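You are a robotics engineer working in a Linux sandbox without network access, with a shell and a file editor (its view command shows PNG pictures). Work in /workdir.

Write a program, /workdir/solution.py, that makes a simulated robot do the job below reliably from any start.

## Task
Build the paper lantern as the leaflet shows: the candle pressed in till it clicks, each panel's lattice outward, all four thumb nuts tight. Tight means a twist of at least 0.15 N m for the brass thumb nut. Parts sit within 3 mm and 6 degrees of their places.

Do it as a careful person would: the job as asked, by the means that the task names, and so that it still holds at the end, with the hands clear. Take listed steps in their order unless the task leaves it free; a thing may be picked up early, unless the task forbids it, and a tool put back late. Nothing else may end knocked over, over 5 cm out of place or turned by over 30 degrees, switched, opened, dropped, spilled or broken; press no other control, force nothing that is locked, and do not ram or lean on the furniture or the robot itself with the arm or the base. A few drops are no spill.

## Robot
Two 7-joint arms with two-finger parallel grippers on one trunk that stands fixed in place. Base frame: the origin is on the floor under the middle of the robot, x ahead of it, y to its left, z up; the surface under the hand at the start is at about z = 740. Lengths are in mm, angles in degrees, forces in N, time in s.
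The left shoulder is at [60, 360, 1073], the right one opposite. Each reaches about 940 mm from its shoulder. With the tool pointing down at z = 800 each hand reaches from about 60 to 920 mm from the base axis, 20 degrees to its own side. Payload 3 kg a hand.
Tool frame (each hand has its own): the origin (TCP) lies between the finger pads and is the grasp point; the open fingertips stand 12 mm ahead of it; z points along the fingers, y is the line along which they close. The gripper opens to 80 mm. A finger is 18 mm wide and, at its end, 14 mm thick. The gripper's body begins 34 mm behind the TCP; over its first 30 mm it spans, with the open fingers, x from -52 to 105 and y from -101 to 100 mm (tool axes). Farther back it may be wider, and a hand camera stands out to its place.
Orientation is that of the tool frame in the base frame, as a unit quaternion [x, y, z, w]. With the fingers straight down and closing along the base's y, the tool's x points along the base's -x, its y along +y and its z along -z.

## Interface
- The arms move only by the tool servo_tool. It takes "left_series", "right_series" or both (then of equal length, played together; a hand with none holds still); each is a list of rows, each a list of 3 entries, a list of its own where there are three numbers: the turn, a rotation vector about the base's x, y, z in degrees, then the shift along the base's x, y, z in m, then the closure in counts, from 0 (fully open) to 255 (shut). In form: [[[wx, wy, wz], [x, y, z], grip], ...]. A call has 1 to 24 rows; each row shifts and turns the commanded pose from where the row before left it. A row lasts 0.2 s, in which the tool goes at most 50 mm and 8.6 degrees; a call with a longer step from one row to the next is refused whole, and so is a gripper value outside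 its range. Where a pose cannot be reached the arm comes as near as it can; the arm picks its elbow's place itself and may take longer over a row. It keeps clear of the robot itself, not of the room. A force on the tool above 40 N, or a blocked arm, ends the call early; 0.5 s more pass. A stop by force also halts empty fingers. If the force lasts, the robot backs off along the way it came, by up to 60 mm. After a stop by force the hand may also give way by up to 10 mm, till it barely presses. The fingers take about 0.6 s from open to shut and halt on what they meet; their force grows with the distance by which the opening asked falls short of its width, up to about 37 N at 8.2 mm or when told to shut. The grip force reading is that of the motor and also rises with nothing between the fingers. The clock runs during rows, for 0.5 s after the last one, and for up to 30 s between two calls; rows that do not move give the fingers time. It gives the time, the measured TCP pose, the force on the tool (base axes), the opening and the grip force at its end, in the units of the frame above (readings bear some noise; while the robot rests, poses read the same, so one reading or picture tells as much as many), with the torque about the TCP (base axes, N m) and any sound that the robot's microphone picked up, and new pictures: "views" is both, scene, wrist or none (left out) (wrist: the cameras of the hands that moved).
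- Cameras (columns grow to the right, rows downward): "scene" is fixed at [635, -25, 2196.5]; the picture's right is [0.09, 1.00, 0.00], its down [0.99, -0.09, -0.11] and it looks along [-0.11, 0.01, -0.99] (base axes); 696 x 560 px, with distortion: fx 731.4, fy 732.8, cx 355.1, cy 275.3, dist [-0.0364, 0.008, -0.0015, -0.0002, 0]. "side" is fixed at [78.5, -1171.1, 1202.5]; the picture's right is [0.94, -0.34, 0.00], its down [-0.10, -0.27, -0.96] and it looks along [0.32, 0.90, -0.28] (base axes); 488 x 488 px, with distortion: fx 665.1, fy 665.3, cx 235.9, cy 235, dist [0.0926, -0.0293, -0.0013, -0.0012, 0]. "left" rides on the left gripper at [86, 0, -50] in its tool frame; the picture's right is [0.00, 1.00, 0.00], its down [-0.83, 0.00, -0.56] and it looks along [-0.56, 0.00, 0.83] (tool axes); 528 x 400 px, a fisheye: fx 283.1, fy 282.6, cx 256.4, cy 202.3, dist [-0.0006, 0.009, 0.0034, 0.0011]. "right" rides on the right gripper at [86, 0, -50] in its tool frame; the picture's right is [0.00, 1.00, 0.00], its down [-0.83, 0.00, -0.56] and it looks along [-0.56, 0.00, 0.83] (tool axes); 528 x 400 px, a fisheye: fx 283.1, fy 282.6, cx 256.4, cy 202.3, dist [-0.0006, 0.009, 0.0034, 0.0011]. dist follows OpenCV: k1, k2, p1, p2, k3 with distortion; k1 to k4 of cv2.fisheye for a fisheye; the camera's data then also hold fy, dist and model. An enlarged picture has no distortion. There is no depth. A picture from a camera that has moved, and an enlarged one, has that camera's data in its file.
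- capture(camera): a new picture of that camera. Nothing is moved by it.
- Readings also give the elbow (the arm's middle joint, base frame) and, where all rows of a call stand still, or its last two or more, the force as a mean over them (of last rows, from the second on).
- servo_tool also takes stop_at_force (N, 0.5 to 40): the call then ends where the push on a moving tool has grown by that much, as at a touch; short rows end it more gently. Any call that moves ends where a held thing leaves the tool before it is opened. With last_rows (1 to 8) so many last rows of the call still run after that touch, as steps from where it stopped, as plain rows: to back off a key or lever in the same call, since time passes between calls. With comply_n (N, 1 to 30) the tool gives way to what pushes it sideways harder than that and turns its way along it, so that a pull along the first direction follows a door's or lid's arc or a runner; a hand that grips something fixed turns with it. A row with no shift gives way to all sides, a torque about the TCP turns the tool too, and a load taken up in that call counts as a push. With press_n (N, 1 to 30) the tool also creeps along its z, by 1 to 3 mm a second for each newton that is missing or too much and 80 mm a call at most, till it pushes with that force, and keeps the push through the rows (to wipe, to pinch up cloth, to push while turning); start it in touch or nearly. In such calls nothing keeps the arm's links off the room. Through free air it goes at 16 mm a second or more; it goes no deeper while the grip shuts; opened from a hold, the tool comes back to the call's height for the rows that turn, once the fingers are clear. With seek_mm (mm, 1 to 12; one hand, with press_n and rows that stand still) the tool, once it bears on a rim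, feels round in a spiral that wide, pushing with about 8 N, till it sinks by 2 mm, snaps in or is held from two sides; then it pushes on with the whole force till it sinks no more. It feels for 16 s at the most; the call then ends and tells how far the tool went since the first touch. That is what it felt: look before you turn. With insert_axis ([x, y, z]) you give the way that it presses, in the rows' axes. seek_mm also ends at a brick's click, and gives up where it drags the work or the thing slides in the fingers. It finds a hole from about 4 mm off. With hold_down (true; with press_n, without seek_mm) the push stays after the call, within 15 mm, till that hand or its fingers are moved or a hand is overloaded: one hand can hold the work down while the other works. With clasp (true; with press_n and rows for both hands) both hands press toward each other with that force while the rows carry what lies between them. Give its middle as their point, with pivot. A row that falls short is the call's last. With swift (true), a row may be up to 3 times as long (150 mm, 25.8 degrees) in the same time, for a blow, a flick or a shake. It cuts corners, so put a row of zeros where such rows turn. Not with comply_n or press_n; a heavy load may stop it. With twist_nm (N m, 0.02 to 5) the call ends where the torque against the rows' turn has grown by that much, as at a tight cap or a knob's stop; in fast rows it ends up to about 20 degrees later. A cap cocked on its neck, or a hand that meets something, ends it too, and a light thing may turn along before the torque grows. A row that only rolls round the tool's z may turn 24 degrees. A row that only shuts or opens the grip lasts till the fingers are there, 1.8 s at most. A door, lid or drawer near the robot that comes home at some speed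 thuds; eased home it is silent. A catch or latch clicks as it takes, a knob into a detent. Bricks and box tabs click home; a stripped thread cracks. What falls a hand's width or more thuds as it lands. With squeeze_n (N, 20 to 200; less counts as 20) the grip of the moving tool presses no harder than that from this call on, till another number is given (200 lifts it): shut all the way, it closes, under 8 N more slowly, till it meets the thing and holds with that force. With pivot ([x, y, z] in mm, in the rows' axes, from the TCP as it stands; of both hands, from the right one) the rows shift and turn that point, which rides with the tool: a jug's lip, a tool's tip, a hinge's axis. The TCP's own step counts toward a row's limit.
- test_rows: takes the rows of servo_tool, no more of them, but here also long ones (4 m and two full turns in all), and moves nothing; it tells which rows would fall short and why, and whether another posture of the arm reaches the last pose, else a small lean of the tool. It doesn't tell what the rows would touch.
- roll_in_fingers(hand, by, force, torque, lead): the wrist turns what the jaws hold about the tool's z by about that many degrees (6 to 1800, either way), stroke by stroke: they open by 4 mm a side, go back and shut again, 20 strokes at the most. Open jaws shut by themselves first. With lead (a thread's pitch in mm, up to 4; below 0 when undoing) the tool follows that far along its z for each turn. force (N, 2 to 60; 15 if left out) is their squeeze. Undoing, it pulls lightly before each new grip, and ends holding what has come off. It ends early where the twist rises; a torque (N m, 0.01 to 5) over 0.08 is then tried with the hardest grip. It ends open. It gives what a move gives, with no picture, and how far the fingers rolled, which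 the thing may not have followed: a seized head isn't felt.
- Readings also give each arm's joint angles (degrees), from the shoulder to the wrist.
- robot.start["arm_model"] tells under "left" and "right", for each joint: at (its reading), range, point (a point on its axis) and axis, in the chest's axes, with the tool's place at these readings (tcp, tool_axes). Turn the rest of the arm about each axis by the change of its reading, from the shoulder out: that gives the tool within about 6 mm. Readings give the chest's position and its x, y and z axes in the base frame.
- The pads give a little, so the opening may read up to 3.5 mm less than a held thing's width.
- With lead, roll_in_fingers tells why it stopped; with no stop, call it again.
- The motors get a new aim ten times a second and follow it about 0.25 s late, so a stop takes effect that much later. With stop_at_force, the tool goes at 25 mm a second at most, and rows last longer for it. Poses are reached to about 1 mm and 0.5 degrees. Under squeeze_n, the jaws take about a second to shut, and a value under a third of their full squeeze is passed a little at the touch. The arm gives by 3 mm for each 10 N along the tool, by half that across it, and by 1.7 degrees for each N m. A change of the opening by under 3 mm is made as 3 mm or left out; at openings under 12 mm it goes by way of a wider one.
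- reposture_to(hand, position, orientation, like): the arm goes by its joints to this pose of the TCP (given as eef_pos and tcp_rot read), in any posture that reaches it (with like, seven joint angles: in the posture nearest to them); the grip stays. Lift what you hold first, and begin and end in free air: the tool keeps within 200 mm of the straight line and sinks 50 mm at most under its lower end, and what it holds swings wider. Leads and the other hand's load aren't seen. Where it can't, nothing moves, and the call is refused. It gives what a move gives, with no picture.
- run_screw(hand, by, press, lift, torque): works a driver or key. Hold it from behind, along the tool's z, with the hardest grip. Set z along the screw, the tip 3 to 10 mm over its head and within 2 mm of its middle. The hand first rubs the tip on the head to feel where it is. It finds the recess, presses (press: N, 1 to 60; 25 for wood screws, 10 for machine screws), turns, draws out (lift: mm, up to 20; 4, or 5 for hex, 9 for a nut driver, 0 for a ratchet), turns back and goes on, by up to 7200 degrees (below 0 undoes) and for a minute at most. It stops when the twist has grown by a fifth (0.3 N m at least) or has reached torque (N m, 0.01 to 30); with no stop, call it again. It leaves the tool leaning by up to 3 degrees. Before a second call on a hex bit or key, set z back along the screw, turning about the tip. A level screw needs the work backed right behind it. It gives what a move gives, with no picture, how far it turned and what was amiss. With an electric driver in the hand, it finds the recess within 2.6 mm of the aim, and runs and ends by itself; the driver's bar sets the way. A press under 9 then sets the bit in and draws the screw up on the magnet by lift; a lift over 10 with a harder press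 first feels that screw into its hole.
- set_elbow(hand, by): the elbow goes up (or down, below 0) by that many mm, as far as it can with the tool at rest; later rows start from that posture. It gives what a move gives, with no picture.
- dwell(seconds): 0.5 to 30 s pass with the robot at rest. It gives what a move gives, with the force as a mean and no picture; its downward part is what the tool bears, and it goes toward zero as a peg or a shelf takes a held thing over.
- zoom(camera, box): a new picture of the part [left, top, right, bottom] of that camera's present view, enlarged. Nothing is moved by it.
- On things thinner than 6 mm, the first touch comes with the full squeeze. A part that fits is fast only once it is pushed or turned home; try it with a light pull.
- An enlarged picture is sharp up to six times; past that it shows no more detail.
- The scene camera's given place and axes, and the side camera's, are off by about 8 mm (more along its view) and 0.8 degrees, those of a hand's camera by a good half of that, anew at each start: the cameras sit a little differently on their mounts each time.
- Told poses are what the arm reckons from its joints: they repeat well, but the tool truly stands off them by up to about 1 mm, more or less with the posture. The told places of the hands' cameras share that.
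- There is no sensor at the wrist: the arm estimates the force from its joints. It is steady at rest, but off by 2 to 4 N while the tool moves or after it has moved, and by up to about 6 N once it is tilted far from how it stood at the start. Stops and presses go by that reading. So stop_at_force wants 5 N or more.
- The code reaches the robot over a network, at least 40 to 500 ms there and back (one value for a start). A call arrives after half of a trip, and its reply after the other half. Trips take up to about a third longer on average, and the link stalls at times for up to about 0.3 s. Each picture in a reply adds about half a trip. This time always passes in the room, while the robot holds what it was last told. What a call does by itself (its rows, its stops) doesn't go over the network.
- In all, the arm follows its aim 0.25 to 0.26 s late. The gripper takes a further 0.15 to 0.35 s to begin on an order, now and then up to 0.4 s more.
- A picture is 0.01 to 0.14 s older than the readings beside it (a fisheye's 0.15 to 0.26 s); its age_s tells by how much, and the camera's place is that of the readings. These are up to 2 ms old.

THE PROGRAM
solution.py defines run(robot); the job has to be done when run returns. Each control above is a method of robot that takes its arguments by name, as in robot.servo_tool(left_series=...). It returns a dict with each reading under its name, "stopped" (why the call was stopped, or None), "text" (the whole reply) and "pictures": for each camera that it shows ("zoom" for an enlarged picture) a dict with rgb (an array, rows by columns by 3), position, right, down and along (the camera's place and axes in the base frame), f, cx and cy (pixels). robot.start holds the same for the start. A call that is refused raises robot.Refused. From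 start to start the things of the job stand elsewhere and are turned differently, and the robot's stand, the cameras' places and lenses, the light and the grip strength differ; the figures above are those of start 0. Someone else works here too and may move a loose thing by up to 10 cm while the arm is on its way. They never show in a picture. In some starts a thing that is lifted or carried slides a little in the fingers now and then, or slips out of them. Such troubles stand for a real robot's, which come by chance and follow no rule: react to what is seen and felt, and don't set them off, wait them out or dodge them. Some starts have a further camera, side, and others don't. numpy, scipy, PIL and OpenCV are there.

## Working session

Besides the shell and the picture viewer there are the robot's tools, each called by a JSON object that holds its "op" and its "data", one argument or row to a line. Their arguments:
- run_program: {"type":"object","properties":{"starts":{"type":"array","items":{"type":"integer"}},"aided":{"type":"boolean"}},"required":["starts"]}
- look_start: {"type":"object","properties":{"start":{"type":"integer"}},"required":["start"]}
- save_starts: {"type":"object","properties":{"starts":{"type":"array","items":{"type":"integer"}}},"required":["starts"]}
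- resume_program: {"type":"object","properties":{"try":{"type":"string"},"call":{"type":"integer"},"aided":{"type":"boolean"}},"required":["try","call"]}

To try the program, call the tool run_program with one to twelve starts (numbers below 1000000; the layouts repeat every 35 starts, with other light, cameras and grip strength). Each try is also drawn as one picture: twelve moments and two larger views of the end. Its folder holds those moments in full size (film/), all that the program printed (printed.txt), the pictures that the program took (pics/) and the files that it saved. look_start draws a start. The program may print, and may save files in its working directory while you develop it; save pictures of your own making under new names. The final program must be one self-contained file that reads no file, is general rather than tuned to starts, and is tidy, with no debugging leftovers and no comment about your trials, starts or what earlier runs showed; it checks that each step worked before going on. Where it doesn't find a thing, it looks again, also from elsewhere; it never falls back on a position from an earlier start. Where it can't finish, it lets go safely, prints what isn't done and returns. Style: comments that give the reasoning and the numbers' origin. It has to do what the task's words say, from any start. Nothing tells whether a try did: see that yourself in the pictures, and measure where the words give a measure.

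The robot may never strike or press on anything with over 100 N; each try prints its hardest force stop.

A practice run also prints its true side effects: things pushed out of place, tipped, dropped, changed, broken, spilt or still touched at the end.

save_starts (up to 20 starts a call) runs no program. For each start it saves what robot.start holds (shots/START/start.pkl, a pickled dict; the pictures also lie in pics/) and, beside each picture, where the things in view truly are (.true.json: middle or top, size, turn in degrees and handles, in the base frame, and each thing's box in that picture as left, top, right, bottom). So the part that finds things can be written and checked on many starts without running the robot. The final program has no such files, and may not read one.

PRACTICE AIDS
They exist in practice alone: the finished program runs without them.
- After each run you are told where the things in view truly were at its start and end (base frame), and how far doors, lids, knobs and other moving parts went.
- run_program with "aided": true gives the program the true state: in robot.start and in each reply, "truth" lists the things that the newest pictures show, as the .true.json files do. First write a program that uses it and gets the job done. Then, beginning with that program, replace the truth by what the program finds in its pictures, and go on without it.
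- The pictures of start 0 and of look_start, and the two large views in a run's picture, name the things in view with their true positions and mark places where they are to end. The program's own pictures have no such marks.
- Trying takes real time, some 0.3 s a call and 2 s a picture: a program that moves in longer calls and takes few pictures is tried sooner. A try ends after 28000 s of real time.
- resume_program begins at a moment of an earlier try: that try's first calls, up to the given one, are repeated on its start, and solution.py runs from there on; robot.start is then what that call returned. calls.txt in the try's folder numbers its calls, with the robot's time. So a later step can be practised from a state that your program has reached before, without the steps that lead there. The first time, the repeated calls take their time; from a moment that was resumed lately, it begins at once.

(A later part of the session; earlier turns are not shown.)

{"op": "run_program", "data": {
  "starts": [51,25,28,38,53,47,49,31,69,19,21,22]
}}

```text
start 51: the program ran to its end; ended at 1980 s after 682 calls; force stops 0; side effects: none; picture: runs/034_start51/film.png
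truly, at the start (base frame, mm): lantern base middle [811.0, 35.0, 760.0], turned 99.0 degrees; lantern post middle [754.0, -114.0, 835.0], turned 6.0 degrees; paper panel middle [606.0, 230.0, 812.0], turned -68.0 degrees; lantern post middle [761.0, -174.0, 835.0], turned -84.0 degrees; paper panel middle [647.0, 246.0, 812.0], turned -68.0 degrees; lantern post middle [820.0, -167.0, 835.0], turned 96.0 degrees; paper panel middle [680.0, 259.0, 812.0], turned -68.0 degrees; lantern post middle [814.0, -108.0, 835.0], turned -174.0 degrees; paper panel middle [722.0, 276.0, 812.0], turned -68.0 degrees; lantern top frame middle [688.0, 484.0, 747.0], turned 91.0 degrees; candle middle [689.0, 48.0, 758.0], turned 90.0 degrees; brass thumb nut middle [486.0, -177.0, 748.0], turned -87.0 degrees; brass thumb nut middle [606.0, -96.0, 748.0], turned 43.0 degrees; brass thumb nut middle [629.0, 59.0, 748.0], turned 83.0 degrees; brass thumb nut middle [921.0, -165.0, 748.0], turned -131.0 degrees; panel stand middle [664.0, 253.0, 753.0], turned -68.0 degrees
truly, at the end (base frame, mm): lantern base middle [481.0, 39.0, 760.0], turned 142.0 degrees; lantern post middle [490.0, -45.0, 837.0], turned 48.0 degrees; paper panel middle [434.0, 77.0, 834.0], turned -128.0 degrees; lantern post middle [396.0, 30.0, 837.0], turned -41.0 degrees; paper panel middle [528.0, 2.0, 834.0], turned 52.0 degrees; lantern post middle [470.0, 123.0, 837.0], turned -130.0 degrees; paper panel middle [517.0, 86.0, 834.0], turned 142.0 degrees; lantern post middle [564.0, 49.0, 837.0], turned 141.0 degrees; paper panel middle [443.0, -8.0, 834.0], turned -38.0 degrees; lantern top frame middle [481.0, 39.0, 907.0], turned 52.0 degrees; candle middle [481.0, 39.0, 800.0], turned -8.0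 degrees; brass thumb nut middle [470.0, 123.0, 922.0], turned -46.0 degrees; brass thumb nut middle [396.0, 30.0, 922.0], turned 64.0 degrees; brass thumb nut middle [564.0, 49.0, 922.0], turned 105.0 degrees; brass thumb nut middle [490.0, -45.0, 922.0], turned -90.0 degrees
Setback: the right arm fell short of its goal
Setback: the right arm fell short of its goal
Setback: the right arm fell short of its goal
Setback: the right arm fell short of its goal
Setback: the nut doesn't go into its place
The lantern is built.
real 2490s cpu 109s sim 1980s calls 682

start 25: the program ran to its end; ended at 211 s after 116 calls; force stops 0; side effects: none; picture: runs/034_start25/film.png
truly, at the start (base frame, mm): lantern base middle [714.0, -30.0, 760.0], turned 92.0 degrees; lantern post middle [786.0, -188.0, 835.0], turned 6.0 degrees; paper panel middle [644.0, 151.0, 812.0], turned -59.0 degrees; lantern post middle [792.0, -248.0, 835.0], turned -84.0 degrees; paper panel middle [682.0, 174.0, 812.0], turned -59.0 degrees; lantern post middle [852.0, -242.0, 835.0], turned 96.0 degrees; paper panel middle [712.0, 193.0, 812.0], turned -59.0 degrees; lantern post middle [846.0, -182.0, 835.0], turned -174.0 degrees; paper panel middle [750.0, 216.0, 812.0], turned -59.0 degrees; lantern top frame middle [783.0, 381.0, 747.0], turned 90.0 degrees; candle middle [840.0, -101.0, 758.0], turned -167.0 degrees; brass thumb nut middle [545.0, -256.0, 748.0], turned 176.0 degrees; brass thumb nut middle [661.0, -382.0, 748.0], turned 65.0 degrees; brass thumb nut middle [787.0, -362.0, 748.0], turned 31.0 degrees; brass thumb nut middle [510.0, -93.0, 748.0], turned 40.0 degrees; panel stand middle [697.0, 184.0, 753.0], turned -59.0 degrees
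truly, at the end (base frame, mm): lantern base middle [456.0, 84.0, 760.0], turned 55.0 degrees; lantern post middle [784.0, -226.0, 835.0], turned 10.0 degrees; paper panel middle [644.0, 151.0, 812.0], turned -59.0 degrees; lantern post middle [794.0, -285.0, 835.0], turned -84.0 degrees; paper panel middle [682.0, 174.0, 812.0], turned -59.0 degrees; lantern post middle [853.0, -273.0, 835.0], turned 101.0 degrees; paper panel middle [712.0, 193.0, 812.0], turned -59.0 degrees; lantern post middle [842.0, -214.0, 835.0], turned -169.0 degrees; paper panel middle [750.0, 216.0, 812.0], turned -59.0 degrees; lantern top frame middle [783.0, 381.0, 747.0], turned 90.0 degrees; candle middle [840.0, -101.0, 758.0], turned -167.0 degrees; brass thumb nut middle [545.0, -256.0, 748.0], turned 176.0 degrees; brass thumb nut middle [661.0, -382.0, 748.0], turned 65.0 degrees; brass thumb nut middle [787.0, -362.0, 748.0], turned 31.0 degrees; brass thumb nut middle [510.0, -93.0, 748.0], turned 40.0 degrees
Setback: no grip takes the candle to its place
Setback: no grip takes the candle to its place
Setback: no grip takes the candle to its place
Setback: no grip takes the candle to its place
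Setback: no grip takes the candle to its place
Setback: no grip takes the candle to its place
Setback: no grip takes the candle to its place
Setback: no grip takes the candle to its place
Giving up: a step failed again and again
Not done, left to fit: 1 of 1 candle, 4 of 4 posts, 4 of 4 panels, 1 of 1 top frame, 4 of 4 thumb nuts
real 251s cpu 27s sim 211s calls 116

start 28: the program ran to its end; ended at 651 s after 466 calls; force stops 0; side effects: none; picture: runs/034_start28/film.png
truly, at the start (base frame, mm): lantern base middle [617.0, -43.0, 760.0], turned -14.0 degrees; lantern post middle [757.0, -161.0, 835.0], turned 6.0 degrees; paper panel middle [665.0, 127.0, 812.0], turned -52.0 degrees; lantern post middle [764.0, -220.0, 835.0], turned -84.0 degrees; paper panel middle [700.0, 155.0, 812.0], turned -52.0 degrees; lantern post middle [823.0, -214.0, 835.0], turned 96.0 degrees; paper panel middle [728.0, 177.0, 812.0], turned -52.0 degrees; lantern post middle [817.0, -155.0, 835.0], turned -174.0 degrees; paper panel middle [763.0, 204.0, 812.0], turned -52.0 degrees; lantern top frame middle [751.0, 424.0, 747.0], turned -174.0 degrees; candle middle [659.0, -254.0, 758.0], turned 143.0 degrees; brass thumb nut middle [885.0, -249.0, 748.0], turned -13.0 degrees; brass thumb nut middle [888.0, -67.0, 748.0], turned -129.0 degrees; brass thumb nut middle [523.0, -444.0, 748.0], turned -159.0 degrees; brass thumb nut middle [701.0, -332.0, 748.0], turned -165.0 degrees; post stand middle [790.0, -188.0, 754.0], turned -84.0 degrees
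truly, at the end (base frame, mm): lantern base middle [496.0, 21.0, 760.0], turned -37.0 degrees; lantern post middle [507.0, -64.0, 837.0], turned 53.0 degrees; paper panel middle [459.0, -27.0, 834.0], turned -38.0 degrees; lantern post middle [412.0, 9.0, 837.0], turned -37.0 degrees; paper panel middle [698.0, 152.0, 812.0], turned -51.0 degrees; lantern post middle [580.0, 32.0, 837.0], turned 142.0 degrees; paper panel middle [728.0, 176.0, 812.0], turned -51.0 degrees; lantern post middle [484.0, 104.0, 837.0], turned -128.0 degrees; paper panel middle [446.0, 467.0, 742.0], turned -51.0 degrees; lantern top frame middle [751.0, 424.0, 747.0], turned -174.0 degrees; candle middle [496.0, 21.0, 800.0], turned 147.0 degrees; brass thumb nut middle [885.0, -249.0, 748.0], turned -13.0 degrees; brass thumb nut middle [888.0, -67.0, 748.0], turned -129.0 degrees; brass thumb nut middle [523.0, -444.0, 748.0], turned -159.0 degrees; brass thumb nut middle [701.0, -332.0, 748.0], turned -165.0 degrees
Setback: the panel doesn't go into its place
Setback: the panel doesn't go into its place
Giving up: the panel goes neither into its place nor back
Not done, left to fit: 3 of 4 panels, 1 of 1 top frame, 4 of 4 thumb nuts
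real 845s cpu 70s sim 651s calls 466

start 38: the program ran to its end; ended at 333 s after 183 calls; force stops 1, the hardest at 40 N; side effects: none; picture: runs/034_start38/film.png
truly, at the start (base frame, mm): lantern base middle [717.0, -70.0, 760.0], turned -6.0 degrees; lantern post middle [677.0, -214.0, 835.0], turned -19.0 degrees; paper panel middle [643.0, 137.0, 812.0], turned -90.0 degrees; lantern post middle [657.0, -271.0, 835.0], turned -109.0 degrees; paper panel middle [687.0, 137.0, 812.0], turned -90.0 degrees; lantern post middle [714.0, -290.0, 835.0], turned 71.0 degrees; paper panel middle [723.0, 137.0, 812.0], turned -90.0 degrees; lantern post middle [734.0, -234.0, 835.0], turned 161.0 degrees; paper panel middle [767.0, 138.0, 812.0], turned -90.0 degrees; lantern top frame middle [567.0, 322.0, 747.0], turned 172.0 degrees; candle middle [738.0, -418.0, 758.0], turned 5.0 degrees; brass thumb nut middle [921.0, -242.0, 748.0], turned 136.0 degrees; brass thumb nut middle [462.0, -82.0, 748.0], turned -16.0 degrees; brass thumb nut middle [804.0, -245.0, 748.0], turned -56.0 degrees; brass thumb nut middle [581.0, -190.0, 748.0], turned 74.0 degrees; post stand middle [696.0, -252.0, 754.0], turned -109.0 degrees
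truly, at the end (base frame, mm): lantern base middle [445.0, 49.0, 760.0], turned -39.0 degrees; lantern post middle [677.0, -214.0, 835.0], turned -19.0 degrees; paper panel middle [643.0, 137.0, 812.0], turned -90.0 degrees; lantern post middle [657.0, -271.0, 835.0], turned -109.0 degrees; paper panel middle [687.0, 137.0, 812.0], turned -90.0 degrees; lantern post middle [714.0, -290.0, 835.0], turned 71.0 degrees; paper panel middle [723.0, 137.0, 812.0], turned -90.0 degrees; lantern post middle [734.0, -234.0, 835.0], turned 161.0 degrees; paper panel middle [767.0, 138.0, 812.0], turned -90.0 degrees; lantern top frame middle [567.0, 322.0, 747.0], turned 172.0 degrees; candle middle [450.0, 57.0, 797.0], turned 18.0 degrees; brass thumb nut middle [921.0, -242.0, 748.0], turned 136.0 degrees; brass thumb nut middle [395.0, -185.0, 748.0], turned -23.0 degrees; brass thumb nut middle [804.0, -245.0, 748.0], turned -56.0 degrees; brass thumb nut middle [581.0, -190.0, 748.0], turned 74.0 degrees
Setback: the left arm was stopped on its way: stopped in row 1 (left hand): the force on the tool passed its limit at 40 N (the readings are from after the stop); the commanded pose is now the measured one
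Setback: the candle is not seen in its cup
Setback: the candle is not seen in its cup
Setback: the candle is not seen in its cup
Setback: the candle is not seen in its cup
Setback: the candle is not seen in its cup
Setback: the candle is not seen in its cup
Setback: the candle is not seen in its cup
Setback: the candle is not seen in its cup
Giving up: a step failed again and again
Not done, left to fit: 1 of 1 candle, 4 of 4 posts, 4 of 4 panels, 1 of 1 top frame, 4 of 4 thumb nuts
real 370s cpu 32s sim 333s calls 183

start 53: the program ran to its end; ended at 365 s after 175 calls; force stops 1, the hardest at 40 N; side effects: none; picture: runs/034_start53/film.png
truly, at the start (base frame, mm): lantern base middle [712.0, 143.0, 760.0], turned -86.0 degrees; lantern post middle [728.0, -30.0, 835.0], turned 4.0 degrees; paper panel middle [628.0, 392.0, 812.0], turned -112.0 degrees; lantern post middle [732.0, -89.0, 835.0], turned -86.0 degrees; paper panel middle [668.0, 375.0, 812.0], turned -112.0 degrees; lantern post middle [792.0, -86.0, 835.0], turned 94.0 degrees; paper panel middle [701.0, 361.0, 812.0], turned -112.0 degrees; lantern post middle [788.0, -26.0, 835.0], turned -176.0 degrees; paper panel middle [742.0, 344.0, 812.0], turned -112.0 degrees; lantern top frame middle [631.0, 618.0, 747.0], turned 117.0 degrees; candle middle [903.0, -152.0, 758.0], turned 52.0 degrees; brass thumb nut middle [532.0, 70.0, 748.0], turned -42.0 degrees; brass thumb nut middle [533.0, -35.0, 748.0], turned -102.0 degrees; brass thumb nut middle [653.0, -60.0, 748.0], turned -175.0 degrees; brass thumb nut middle [834.0, -149.0, 748.0], turned -119.0 degrees
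truly, at the end (base frame, mm): lantern base middle [431.0, 154.0, 760.0], turned -119.0 degrees; lantern post middle [728.0, -30.0, 835.0], turned 4.0 degrees; paper panel middle [628.0, 392.0, 812.0], turned -112.0 degrees; lantern post middle [732.0, -89.0, 835.0], turned -86.0 degrees; paper panel middle [668.0, 375.0, 812.0], turned -112.0 degrees; lantern post middle [792.0, -86.0, 835.0], turned 94.0 degrees; paper panel middle [701.0, 361.0, 812.0], turned -112.0 degrees; lantern post middle [788.0, -26.0, 835.0], turned -176.0 degrees; paper panel middle [742.0, 344.0, 812.0], turned -112.0 degrees; lantern top frame middle [631.0, 618.0, 747.0], turned 117.0 degrees; candle middle [694.0, -291.0, 758.0], turned -84.0 degrees; brass thumb nut middle [404.0, -50.0, 748.0], turned -67.0 degrees; brass thumb nut middle [533.0, -35.0, 748.0], turned -102.0 degrees; brass thumb nut middle [653.0, -60.0, 748.0], turned -175.0 degrees; brass thumb nut middle [834.0, -149.0, 748.0], turned -119.0 degrees
Setback: the nut has slipped from the fingers
Setback: the left arm fell short of its goal
Setback: the fingers closed to 49.6 mm, not on the candle
Setback: the right arm fell short of its goal
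Setback: the fingers closed to 49.6 mm, not on the candle
Setback: the right arm fell short of its goal
Setback: the fingers closed to 50.2 mm, not on the candle
Setback: the right arm fell short of its goal
Giving up: a step failed again and again
Not done, left to fit: 1 of 1 candle, 4 of 4 posts, 4 of 4 panels, 1 of 1 top frame, 4 of 4 thumb nuts
real 372s cpu 47s sim 365s calls 175

start 47: the program ran to its end; ended at 348 s after 194 calls; force stops 0; side effects: none; picture: runs/034_start47/film.png
truly, at the start (base frame, mm): lantern base middle [672.0, -75.0, 760.0], turned -93.0 degrees; lantern post middle [725.0, -248.0, 835.0], turned -3.0 degrees; paper panel middle [554.0, 132.0, 812.0], turned -109.0 degrees; lantern post middle [722.0, -308.0, 835.0], turned -93.0 degrees; paper panel middle [596.0, 117.0, 812.0], turned -109.0 degrees; lantern post middle [782.0, -311.0, 835.0], turned 87.0 degrees; paper panel middle [629.0, 106.0, 812.0], turned -109.0 degrees; lantern post middle [784.0, -251.0, 835.0], turned 177.0 degrees; paper panel middle [671.0, 91.0, 812.0], turned -109.0 degrees; lantern top frame middle [550.0, 327.0, 747.0], turned 36.0 degrees; candle middle [714.0, -381.0, 758.0], turned 174.0 degrees; brass thumb nut middle [638.0, -381.0, 748.0], turned -136.0 degrees; brass thumb nut middle [683.0, -443.0, 748.0], turned 80.0 degrees; brass thumb nut middle [594.0, -221.0, 748.0], turned -92.0 degrees; brass thumb nut middle [544.0, -268.0, 748.0], turned 6.0 degrees; panel stand middle [612.0, 112.0, 753.0], turned -109.0 degrees
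truly, at the end (base frame, mm): lantern base middle [456.0, -104.0, 760.0], turned -50.0 degrees; lantern post middle [449.0, -189.0, 837.0], turned 41.0 degrees; paper panel middle [554.0, 132.0, 812.0], turned -109.0 degrees; lantern post middle [611.0, -119.0, 835.0], turned -45.0 degrees; paper panel middle [596.0, 117.0, 812.0], turned -109.0 degrees; lantern post middle [539.0, -121.0, 780.0], turned 134.0 degrees; paper panel middle [629.0, 106.0, 812.0], turned -109.0 degrees; lantern post middle [462.0, -20.0, 837.0], turned -140.0 degrees; paper panel middle [671.0, 91.0, 812.0], turned -109.0 degrees; lantern top frame middle [550.0, 327.0, 747.0], turned 36.0 degrees; candle middle [456.0, -104.0, 800.0], turned -152.0 degrees; brass thumb nut middle [638.0, -381.0, 748.0], turned -136.0 degrees; brass thumb nut middle [683.0, -443.0, 748.0], turned 80.0 degrees; brass thumb nut middle [594.0, -221.0, 748.0], turned -92.0 degrees; brass thumb nut middle [544.0, -268.0, 748.0], turned 6.0 degrees
Setback: the post has slipped from the fingers
Giving up: the post that was dropped is not to be seen
Not done, left to fit: 2 of 4 posts, 4 of 4 panels, 1 of 1 top frame, 4 of 4 thumb nuts
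real 392s cpu 30s sim 348s calls 194

start 49: the program ran to its end; ended at 403 s after 364 calls; force stops 0; side effects: none; picture: runs/034_start49/film.png
truly, at the start (base frame, mm): lantern base middle [741.0, 58.0, 760.0], turned 0.0 degrees; lantern post middle [720.0, -110.0, 835.0], turned 0.0 degrees; paper panel middle [712.0, 220.0, 812.0], turned -86.0 degrees; lantern post middle [720.0, -170.0, 835.0], turned -90.0 degrees; paper panel middle [756.0, 223.0, 812.0], turned -86.0 degrees; lantern post middle [780.0, -170.0, 835.0], turned 90.0 degrees; paper panel middle [792.0, 226.0, 812.0], turned -86.0 degrees; lantern post middle [780.0, -110.0, 835.0], turned -180.0 degrees; paper panel middle [836.0, 229.0, 812.0], turned -86.0 degrees; lantern top frame middle [785.0, 413.0, 747.0], turned 115.0 degrees; candle middle [651.0, -112.0, 758.0], turned 109.0 degrees; brass thumb nut middle [634.0, -391.0, 748.0], turned 33.0 degrees; brass thumb nut middle [821.0, -254.0, 748.0], turned -126.0 degrees; brass thumb nut middle [623.0, -41.0, 748.0], turned -173.0 degrees; brass thumb nut middle [863.0, -98.0, 748.0], turned 20.0 degrees; post stand middle [750.0, -140.0, 754.0], turned -90.0 degrees
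truly, at the end (base frame, mm): lantern base middle [505.0, 99.0, 760.0], turned -30.0 degrees; lantern post middle [527.0, 17.0, 837.0], turned 61.0 degrees; paper panel middle [712.0, 220.0, 812.0], turned -86.0 degrees; lantern post middle [423.0, 77.0, 837.0], turned -30.0 degrees; paper panel middle [756.0, 223.0, 812.0], turned -86.0 degrees; lantern post middle [780.0, -170.0, 835.0], turned 90.0 degrees; paper panel middle [792.0, 226.0, 812.0], turned -86.0 degrees; lantern post middle [780.0, -110.0, 835.0], turned -180.0 degrees; paper panel middle [836.0, 229.0, 812.0], turned -86.0 degrees; lantern top frame middle [785.0, 413.0, 747.0], turned 115.0 degrees; candle middle [505.0, 99.0, 800.0], turned 158.0 degrees; brass thumb nut middle [634.0, -391.0, 748.0], turned 33.0 degrees; brass thumb nut middle [821.0, -254.0, 748.0], turned -126.0 degrees; brass thumb nut middle [623.0, -41.0, 748.0], turned -173.0 degrees; brass thumb nut middle [863.0, -98.0, 748.0], turned 20.0 degrees
Setback: no grip takes the post to its place
Setback: no grip takes the post to its place
Setback: no grip takes the post to its place
Setback: no grip takes the post to its place
Setback: no grip takes the post to its place
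Setback: no grip takes the post to its place
Setback: no grip takes the post to its place
Setback: no grip takes the post to its place
Setback: no grip takes the post to its place
Setback: no grip takes the post to its place
Setback: no grip takes the post to its place
Setback: no grip takes the post to its place
Setback: no grip takes the post to its place
Setback: no grip takes the post to its place
Setback: no grip takes the post to its place
Giving up: a step failed again and again
Not done, left to fit: 2 of 4 posts, 4 of 4 panels, 1 of 1 top frame, 4 of 4 thumb nuts
real 501s cpu 55s sim 403s calls 364

start 31: the program ran to its end; ended at 1162 s after 494 calls; force stops 0; side effects: none; picture: runs/034_start31/film.png
truly, at the start (base frame, mm): lantern base middle [791.0, 99.0, 760.0], turned 12.0 degrees; lantern post middle [792.0, -45.0, 835.0], turned -2.0 degrees; paper panel middle [638.0, 295.0, 812.0], turned -86.0 degrees; lantern post middle [790.0, -105.0, 835.0], turned -92.0 degrees; paper panel middle [683.0, 298.0, 812.0], turned -86.0 degrees; lantern post middle [850.0, -108.0, 835.0], turned 88.0 degrees; paper panel middle [718.0, 301.0, 812.0], turned -86.0 degrees; lantern post middle [852.0, -48.0, 835.0], turned 178.0 degrees; paper panel middle [762.0, 304.0, 812.0], turned -86.0 degrees; lantern top frame middle [837.0, 529.0, 747.0], turned -77.0 degrees; candle middle [832.0, -196.0, 758.0], turned -2.0 degrees; brass thumb nut middle [522.0, 20.0, 748.0], turned -142.0 degrees; brass thumb nut middle [640.0, 124.0, 748.0], turned 143.0 degrees; brass thumb nut middle [743.0, -180.0, 748.0], turned -109.0 degrees; brass thumb nut middle [923.0, -251.0, 748.0], turned 98.0 degrees; post stand middle [821.0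, -77.0, 754.0], turned -92.0 degrees
truly, at the end (base frame, mm): lantern base middle [442.0, 140.0, 760.0], turned -29.0 degrees; lantern post middle [465.0, 60.0, 839.0], turned 59.0 degrees; paper panel middle [412.0, 89.0, 834.0], turned -29.0 degrees; lantern post middle [360.0, 117.0, 837.0], turned -29.0 degrees; paper panel middle [471.0, 193.0, 835.0], turned 152.0 degrees; lantern post middle [523.0, 164.0, 837.0], turned 151.0 degrees; paper panel middle [494.0, 112.0, 835.0], turned 61.0 degrees; lantern post middle [418.0, 222.0, 837.0], turned -122.0 degrees; paper panel middle [389.0, 170.0, 834.0], turned -119.0 degrees; lantern top frame middle [442.0, 142.0, 908.0], turned -118.0 degrees; candle middle [442.0, 140.0, 800.0], turned -21.0 degrees; brass thumb nut middle [465.0, 61.0, 924.0], turned 176.0 degrees; brass thumb nut middle [640.0, 124.0, 748.0], turned 143.0 degrees; brass thumb nut middle [418.0, 223.0, 923.0], turned -42.0 degrees; brass thumb nut middle [923.0, -251.0, 748.0], turned 98.0 degrees; panel stand middle [700.0, 299.0, 753.0], turned -86.0 degrees
  File "solution.py", line 1247, in spot
    share = self.measure([view for view in views if view.mount is arm.mount], thing, 8, least)
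  File "solution.py", line 1227, in measure
    share = fit(views, unknowns, self.things, span, parts)[0]
            ~~~^^^^^^^^^^^^^^^^^^^^^^^^^^^^^^^^^^^^^^^^^^^
  File "solution.py", line 2067, in fit
    tag=f"f{ST['calls']}_{ST['n']}"; ST['n']+=1; cv2.imwrite(tag+'.jpg',draw(views[-1],list({id(t):t for t in [*P,*things]}.values())))
                                                                             ~~~~~^^^^
IndexError: list index out of range

real 1498s cpu 65s sim 1162s calls 494

start 69: the program ran to its end; ended at 1515 s after 607 calls; force stops 0; side effects: none; picture: runs/034_start69/film.png
truly, at the start (base frame, mm): lantern base middle [538.0, 82.0, 760.0], turned 167.0 degrees; lantern post middle [825.0, -36.0, 835.0], turned -12.0 degrees; paper panel middle [591.0, 347.0, 812.0], turned -95.0 degrees; lantern post middle [813.0, -95.0, 835.0], turned -102.0 degrees; paper panel middle [635.0, 343.0, 812.0], turned -95.0 degrees; lantern post middle [871.0, -107.0, 835.0], turned 78.0 degrees; paper panel middle [671.0, 340.0, 812.0], turned -95.0 degrees; lantern post middle [884.0, -49.0, 835.0], turned 168.0 degrees; paper panel middle [715.0, 336.0, 812.0], turned -95.0 degrees; lantern top frame middle [695.0, 571.0, 747.0], turned -109.0 degrees; candle middle [854.0, 303.0, 758.0], turned -127.0 degrees; brass thumb nut middle [655.0, -149.0, 748.0], turned -70.0 degrees; brass thumb nut middle [706.0, -134.0, 748.0], turned 178.0 degrees; brass thumb nut middle [843.0, 125.0, 748.0], turned 46.0 degrees; brass thumb nut middle [675.0, 46.0, 748.0], turned -147.0 degrees; panel stand middle [653.0, 341.0, 753.0], turned -95.0 degrees
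truly, at the end (base frame, mm): lantern base middle [495.0, 94.0, 760.0], turned 149.0 degrees; lantern post middle [516.0, 12.0, 837.0], turned 56.0 degrees; paper panel middle [465.0, 43.0, 834.0], turned -31.0 degrees; lantern post middle [475.0, 177.0, 837.0], turned -124.0 degrees; paper panel middle [547.0, 63.0, 834.0], turned 60.0 degrees; lantern post middle [413.0, 74.0, 837.0], turned -31.0 degrees; paper panel middle [526.0, 146.0, 834.0], turned 150.0 degrees; lantern post middle [578.0, 114.0, 837.0], turned 145.0 degrees; paper panel middle [444.0, 126.0, 834.0], turned -121.0 degrees; lantern top frame middle [495.0, 95.0, 907.0], turned -121.0 degrees; candle middle [495.0, 94.0, 800.0], turned -163.0 degrees; brass thumb nut middle [475.0, 177.0, 923.0], turned -10.0 degrees; brass thumb nut middle [516.0, 12.0, 922.0], turned 129.0 degrees; brass thumb nut middle [429.0, 59.0, 923.0], turned -23.0 degrees; brass thumb nut middle [578.0, 114.0, 922.0], turned 152.0 degrees
Setback: the nut has slipped from the fingers
  File "solution.py", line 1247, in spot
    share = self.measure([view for view in views if view.mount is arm.mount], thing, 8, least)
  File "solution.py", line 1227, in measure
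    share = fit(views, unknowns, self.things, span, parts)[0]
            ~~~^^^^^^^^^^^^^^^^^^^^^^^^^^^^^^^^^^^^^^^^^^^
  File "solution.py", line 2067, in fit
    tag=f"f{ST['calls']}_{ST['n']}"; ST['n']+=1; cv2.imwrite(tag+'.jpg',draw(views[-1],list({id(t):t for t in [*P,*things]}.values())))
                                                                             ~~~~~^^^^
IndexError: list index out of range

real 1919s cpu 110s sim 1514s calls 607

start 19: the program ran to its end; ended at 726 s after 446 calls; force stops 0; side effects: none; picture: runs/034_start19/film.png
truly, at the start (base frame, mm): lantern base middle [775.0, 4.0, 760.0], turned -170.0 degrees; lantern post middle [760.0, -135.0, 835.0], turned -2.0 degrees; paper panel middle [654.0, 212.0, 812.0], turned -86.0 degrees; lantern post middle [758.0, -195.0, 835.0], turned -92.0 degrees; paper panel middle [699.0, 215.0, 812.0], turned -86.0 degrees; lantern post middle [818.0, -197.0, 835.0], turned 88.0 degrees; paper panel middle [734.0, 218.0, 812.0], turned -86.0 degrees; lantern post middle [820.0, -137.0, 835.0], turned 178.0 degrees; paper panel middle [778.0, 221.0, 812.0], turned -86.0 degrees; lantern top frame middle [578.0, 433.0, 747.0], turned 98.0 degrees; candle middle [579.0, -358.0, 758.0], turned -38.0 degrees; brass thumb nut middle [698.0, -158.0, 748.0], turned -146.0 degrees; brass thumb nut middle [752.0, -270.0, 748.0], turned -60.0 degrees; brass thumb nut middle [505.0, 93.0, 748.0], turned -124.0 degrees; brass thumb nut middle [552.0, -239.0, 748.0], turned 154.0 degrees; panel stand middle [716.0, 217.0, 753.0], turned -86.0 degrees
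truly, at the end (base frame, mm): lantern base middle [451.0, -84.0, 760.0], turned -139.0 degrees; lantern post middle [444.0, -169.0, 837.0], turned 41.0 degrees; paper panel middle [412.0, -38.0, 834.0], turned -140.0 degrees; lantern post middle [366.0, -77.0, 837.0], turned -50.0 degrees; paper panel middle [490.0, -129.0, 834.0], turned 41.0 degrees; lantern post middle [536.0, -90.0, 837.0], turned 131.0 degrees; paper panel middle [496.0, -45.0, 834.0], turned 131.0 degrees; lantern post middle [457.0, 1.0, 837.0], turned -139.0 degrees; paper panel middle [405.0, -123.0, 834.0], turned -49.0 degrees; lantern top frame middle [450.0, -84.0, 907.0], turned 41.0 degrees; candle middle [451.0, -84.0, 800.0], turned -150.0 degrees; brass thumb nut middle [698.0, -158.0, 748.0], turned -146.0 degrees; brass thumb nut middle [360.0, -29.0, 748.0], turned 98.0 degrees; brass thumb nut middle [505.0, 93.0, 748.0], turned -124.0 degrees; brass thumb nut middle [552.0, -239.0, 748.0], turned 154.0 degrees
Setback: the base has slipped from the fingers
Setback: the candle has been moved
Setback: the left arm was stopped on its way: stopped in row 5 (left hand): the held thing left the tool; the commanded pose is now the measured one
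Setback: the nut has slipped from the fingers
  File "solution.py", line 1247, in spot
    share = self.measure([view for view in views if view.mount is arm.mount], thing, 8, least)
  File "solution.py", line 1227, in measure
    share = fit(views, unknowns, self.things, span, parts)[0]
            ~~~^^^^^^^^^^^^^^^^^^^^^^^^^^^^^^^^^^^^^^^^^^^
  File "solution.py", line 2067, in fit
    tag=f"f{ST['calls']}_{ST['n']}"; ST['n']+=1; cv2.imwrite(tag+'.jpg',draw(views[-1],list({id(t):t for t in [*P,*things]}.values())))
                                                                             ~~~~~^^^^
IndexError: list index out of range

real 879s cpu 72s sim 726s calls 446

start 21: the program ran to its end; ended at 1854 s after 642 calls; force stops 0; side effects: none; picture: runs/034_start21/film.png
truly, at the start (base frame, mm): lantern base middle [553.0, 6.0, 760.0], turned 5.0 degrees; lantern post middle [712.0, -58.0, 835.0], turned 22.0 degrees; paper panel middle [660.0, 202.0, 812.0], turned -98.0 degrees; lantern post middle [734.0, -114.0, 835.0], turned -68.0 degrees; paper panel middle [704.0, 196.0, 812.0], turned -98.0 degrees; lantern post middle [790.0, -91.0, 835.0], turned 112.0 degrees; paper panel middle [739.0, 192.0, 812.0], turned -98.0 degrees; lantern post middle [767.0, -36.0, 835.0], turned -158.0 degrees; paper panel middle [783.0, 186.0, 812.0], turned -98.0 degrees; lantern top frame middle [668.0, 401.0, 747.0], turned 145.0 degrees; candle middle [746.0, -244.0, 758.0], turned -170.0 degrees; brass thumb nut middle [639.0, -172.0, 748.0], turned -49.0 degrees; brass thumb nut middle [672.0, -377.0, 748.0], turned 176.0 degrees; brass thumb nut middle [487.0, -332.0, 748.0], turned 13.0 degrees; brass thumb nut middle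 [545.0, -108.0, 748.0], turned -107.0 degrees; post stand middle [751.0, -75.0, 754.0], turned -68.0 degrees
truly, at the end (base frame, mm): lantern base middle [467.0, 52.0, 760.0], turned -38.0 degrees; lantern post middle [477.0, -32.0, 837.0], turned 49.0 degrees; paper panel middle [430.0, 4.0, 834.0], turned -37.0 degrees; lantern post middle [383.0, 41.0, 837.0], turned -40.0 degrees; paper panel middle [504.0, 99.0, 834.0], turned 142.0 degrees; lantern post middle [456.0, 136.0, 837.0], turned -130.0 degrees; paper panel middle [514.0, 15.0, 834.0], turned 52.0 degrees; lantern post middle [550.0, 62.0, 837.0], turned 139.0 degrees; paper panel middle [419.0, 89.0, 834.0], turned -128.0 degrees; lantern top frame middle [467.0, 52.0, 907.0], turned 143.0 degrees; candle middle [467.0, 52.0, 800.0], turned -121.0 degrees; brass thumb nut middle [477.0, -32.0, 922.0], turned -102.0 degrees; brass thumb nut middle [383.0, 41.0, 922.0], turned -119.0 degrees; brass thumb nut middle [456.0, 136.0, 922.0], turned -61.0 degrees; brass thumb nut middle [550.0, 62.0, 922.0], turned -168.0 degrees
Setback: the fingers met something on their way to the base
The lantern is built.
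real 2714s cpu 110s sim 1854s calls 642

start 22: the program ran to its end; ended at 325 s after 192 calls; force stops 8, the hardest at 50 N; side effects: none; picture: runs/034_start22/film.png
truly, at the start (base frame, mm): lantern base middle [526.0, 4.0, 760.0], turned 76.0 degrees; lantern post middle [663.0, -131.0, 835.0], turned 11.0 degrees; paper panel middle [511.0, 205.0, 812.0], turned -76.0 degrees; lantern post middle [675.0, -190.0, 835.0], turned -79.0 degrees; paper panel middle [554.0, 216.0, 812.0], turned -76.0 degrees; lantern post middle [734.0, -178.0, 835.0], turned 101.0 degrees; paper panel middle [589.0, 224.0, 812.0], turned -76.0 degrees; lantern post middle [722.0, -119.0, 835.0], turned -169.0 degrees; paper panel middle [632.0, 235.0, 812.0], turned -76.0 degrees; lantern top frame middle [583.0, 440.0, 747.0], turned 95.0 degrees; candle middle [668.0, -3.0, 758.0], turned -123.0 degrees; brass thumb nut middle [809.0, -347.0, 748.0], turned -95.0 degrees; brass thumb nut middle [471.0, -203.0, 748.0], turned -15.0 degrees; brass thumb nut middle [527.0, -263.0, 748.0], turned 15.0 degrees; brass thumb nut middle [693.0, -268.0, 748.0], turned -45.0 degrees; panel stand middle [571.0, 220.0, 753.0], turned -76.0 degrees
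truly, at the end (base frame, mm): lantern base middle [426.0, -20.0, 760.0], turned 44.0 degrees; lantern post middle [663.0, -131.0, 835.0], turned 11.0 degrees; paper panel middle [511.0, 205.0, 812.0], turned -76.0 degrees; lantern post middle [675.0, -190.0, 835.0], turned -79.0 degrees; paper panel middle [554.0, 216.0, 812.0], turned -76.0 degrees; lantern post middle [734.0, -178.0, 835.0], turned 101.0 degrees; paper panel middle [589.0, 224.0, 812.0], turned -76.0 degrees; lantern post middle [722.0, -119.0, 835.0], turned -169.0 degrees; paper panel middle [632.0, 235.0, 812.0], turned -76.0 degrees; lantern top frame middle [583.0, 440.0, 747.0], turned 95.0 degrees; candle middle [426.0, -20.0, 800.0], turned -136.0 degrees; brass thumb nut middle [809.0, -347.0, 748.0], turned -95.0 degrees; brass thumb nut middle [471.0, -203.0, 748.0], turned -15.0 degrees; brass thumb nut middle [527.0, -263.0, 748.0], turned 15.0 degrees; brass thumb nut middle [693.0, -268.0, 748.0], turned -45.0 degrees
Setback: the candle did not click
Setback: the candle did not click
Setback: the candle did not click
Setback: the candle did not click
Setback: the candle did not click
Setback: the candle did not click
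Setback: the candle did not click
Giving up: a step failed again and again
Not done, left to fit: 1 of 1 candle, 4 of 4 posts, 4 of 4 panels, 1 of 1 top frame, 4 of 4 thumb nuts
real 332s cpu 26s sim 325s calls 192
```

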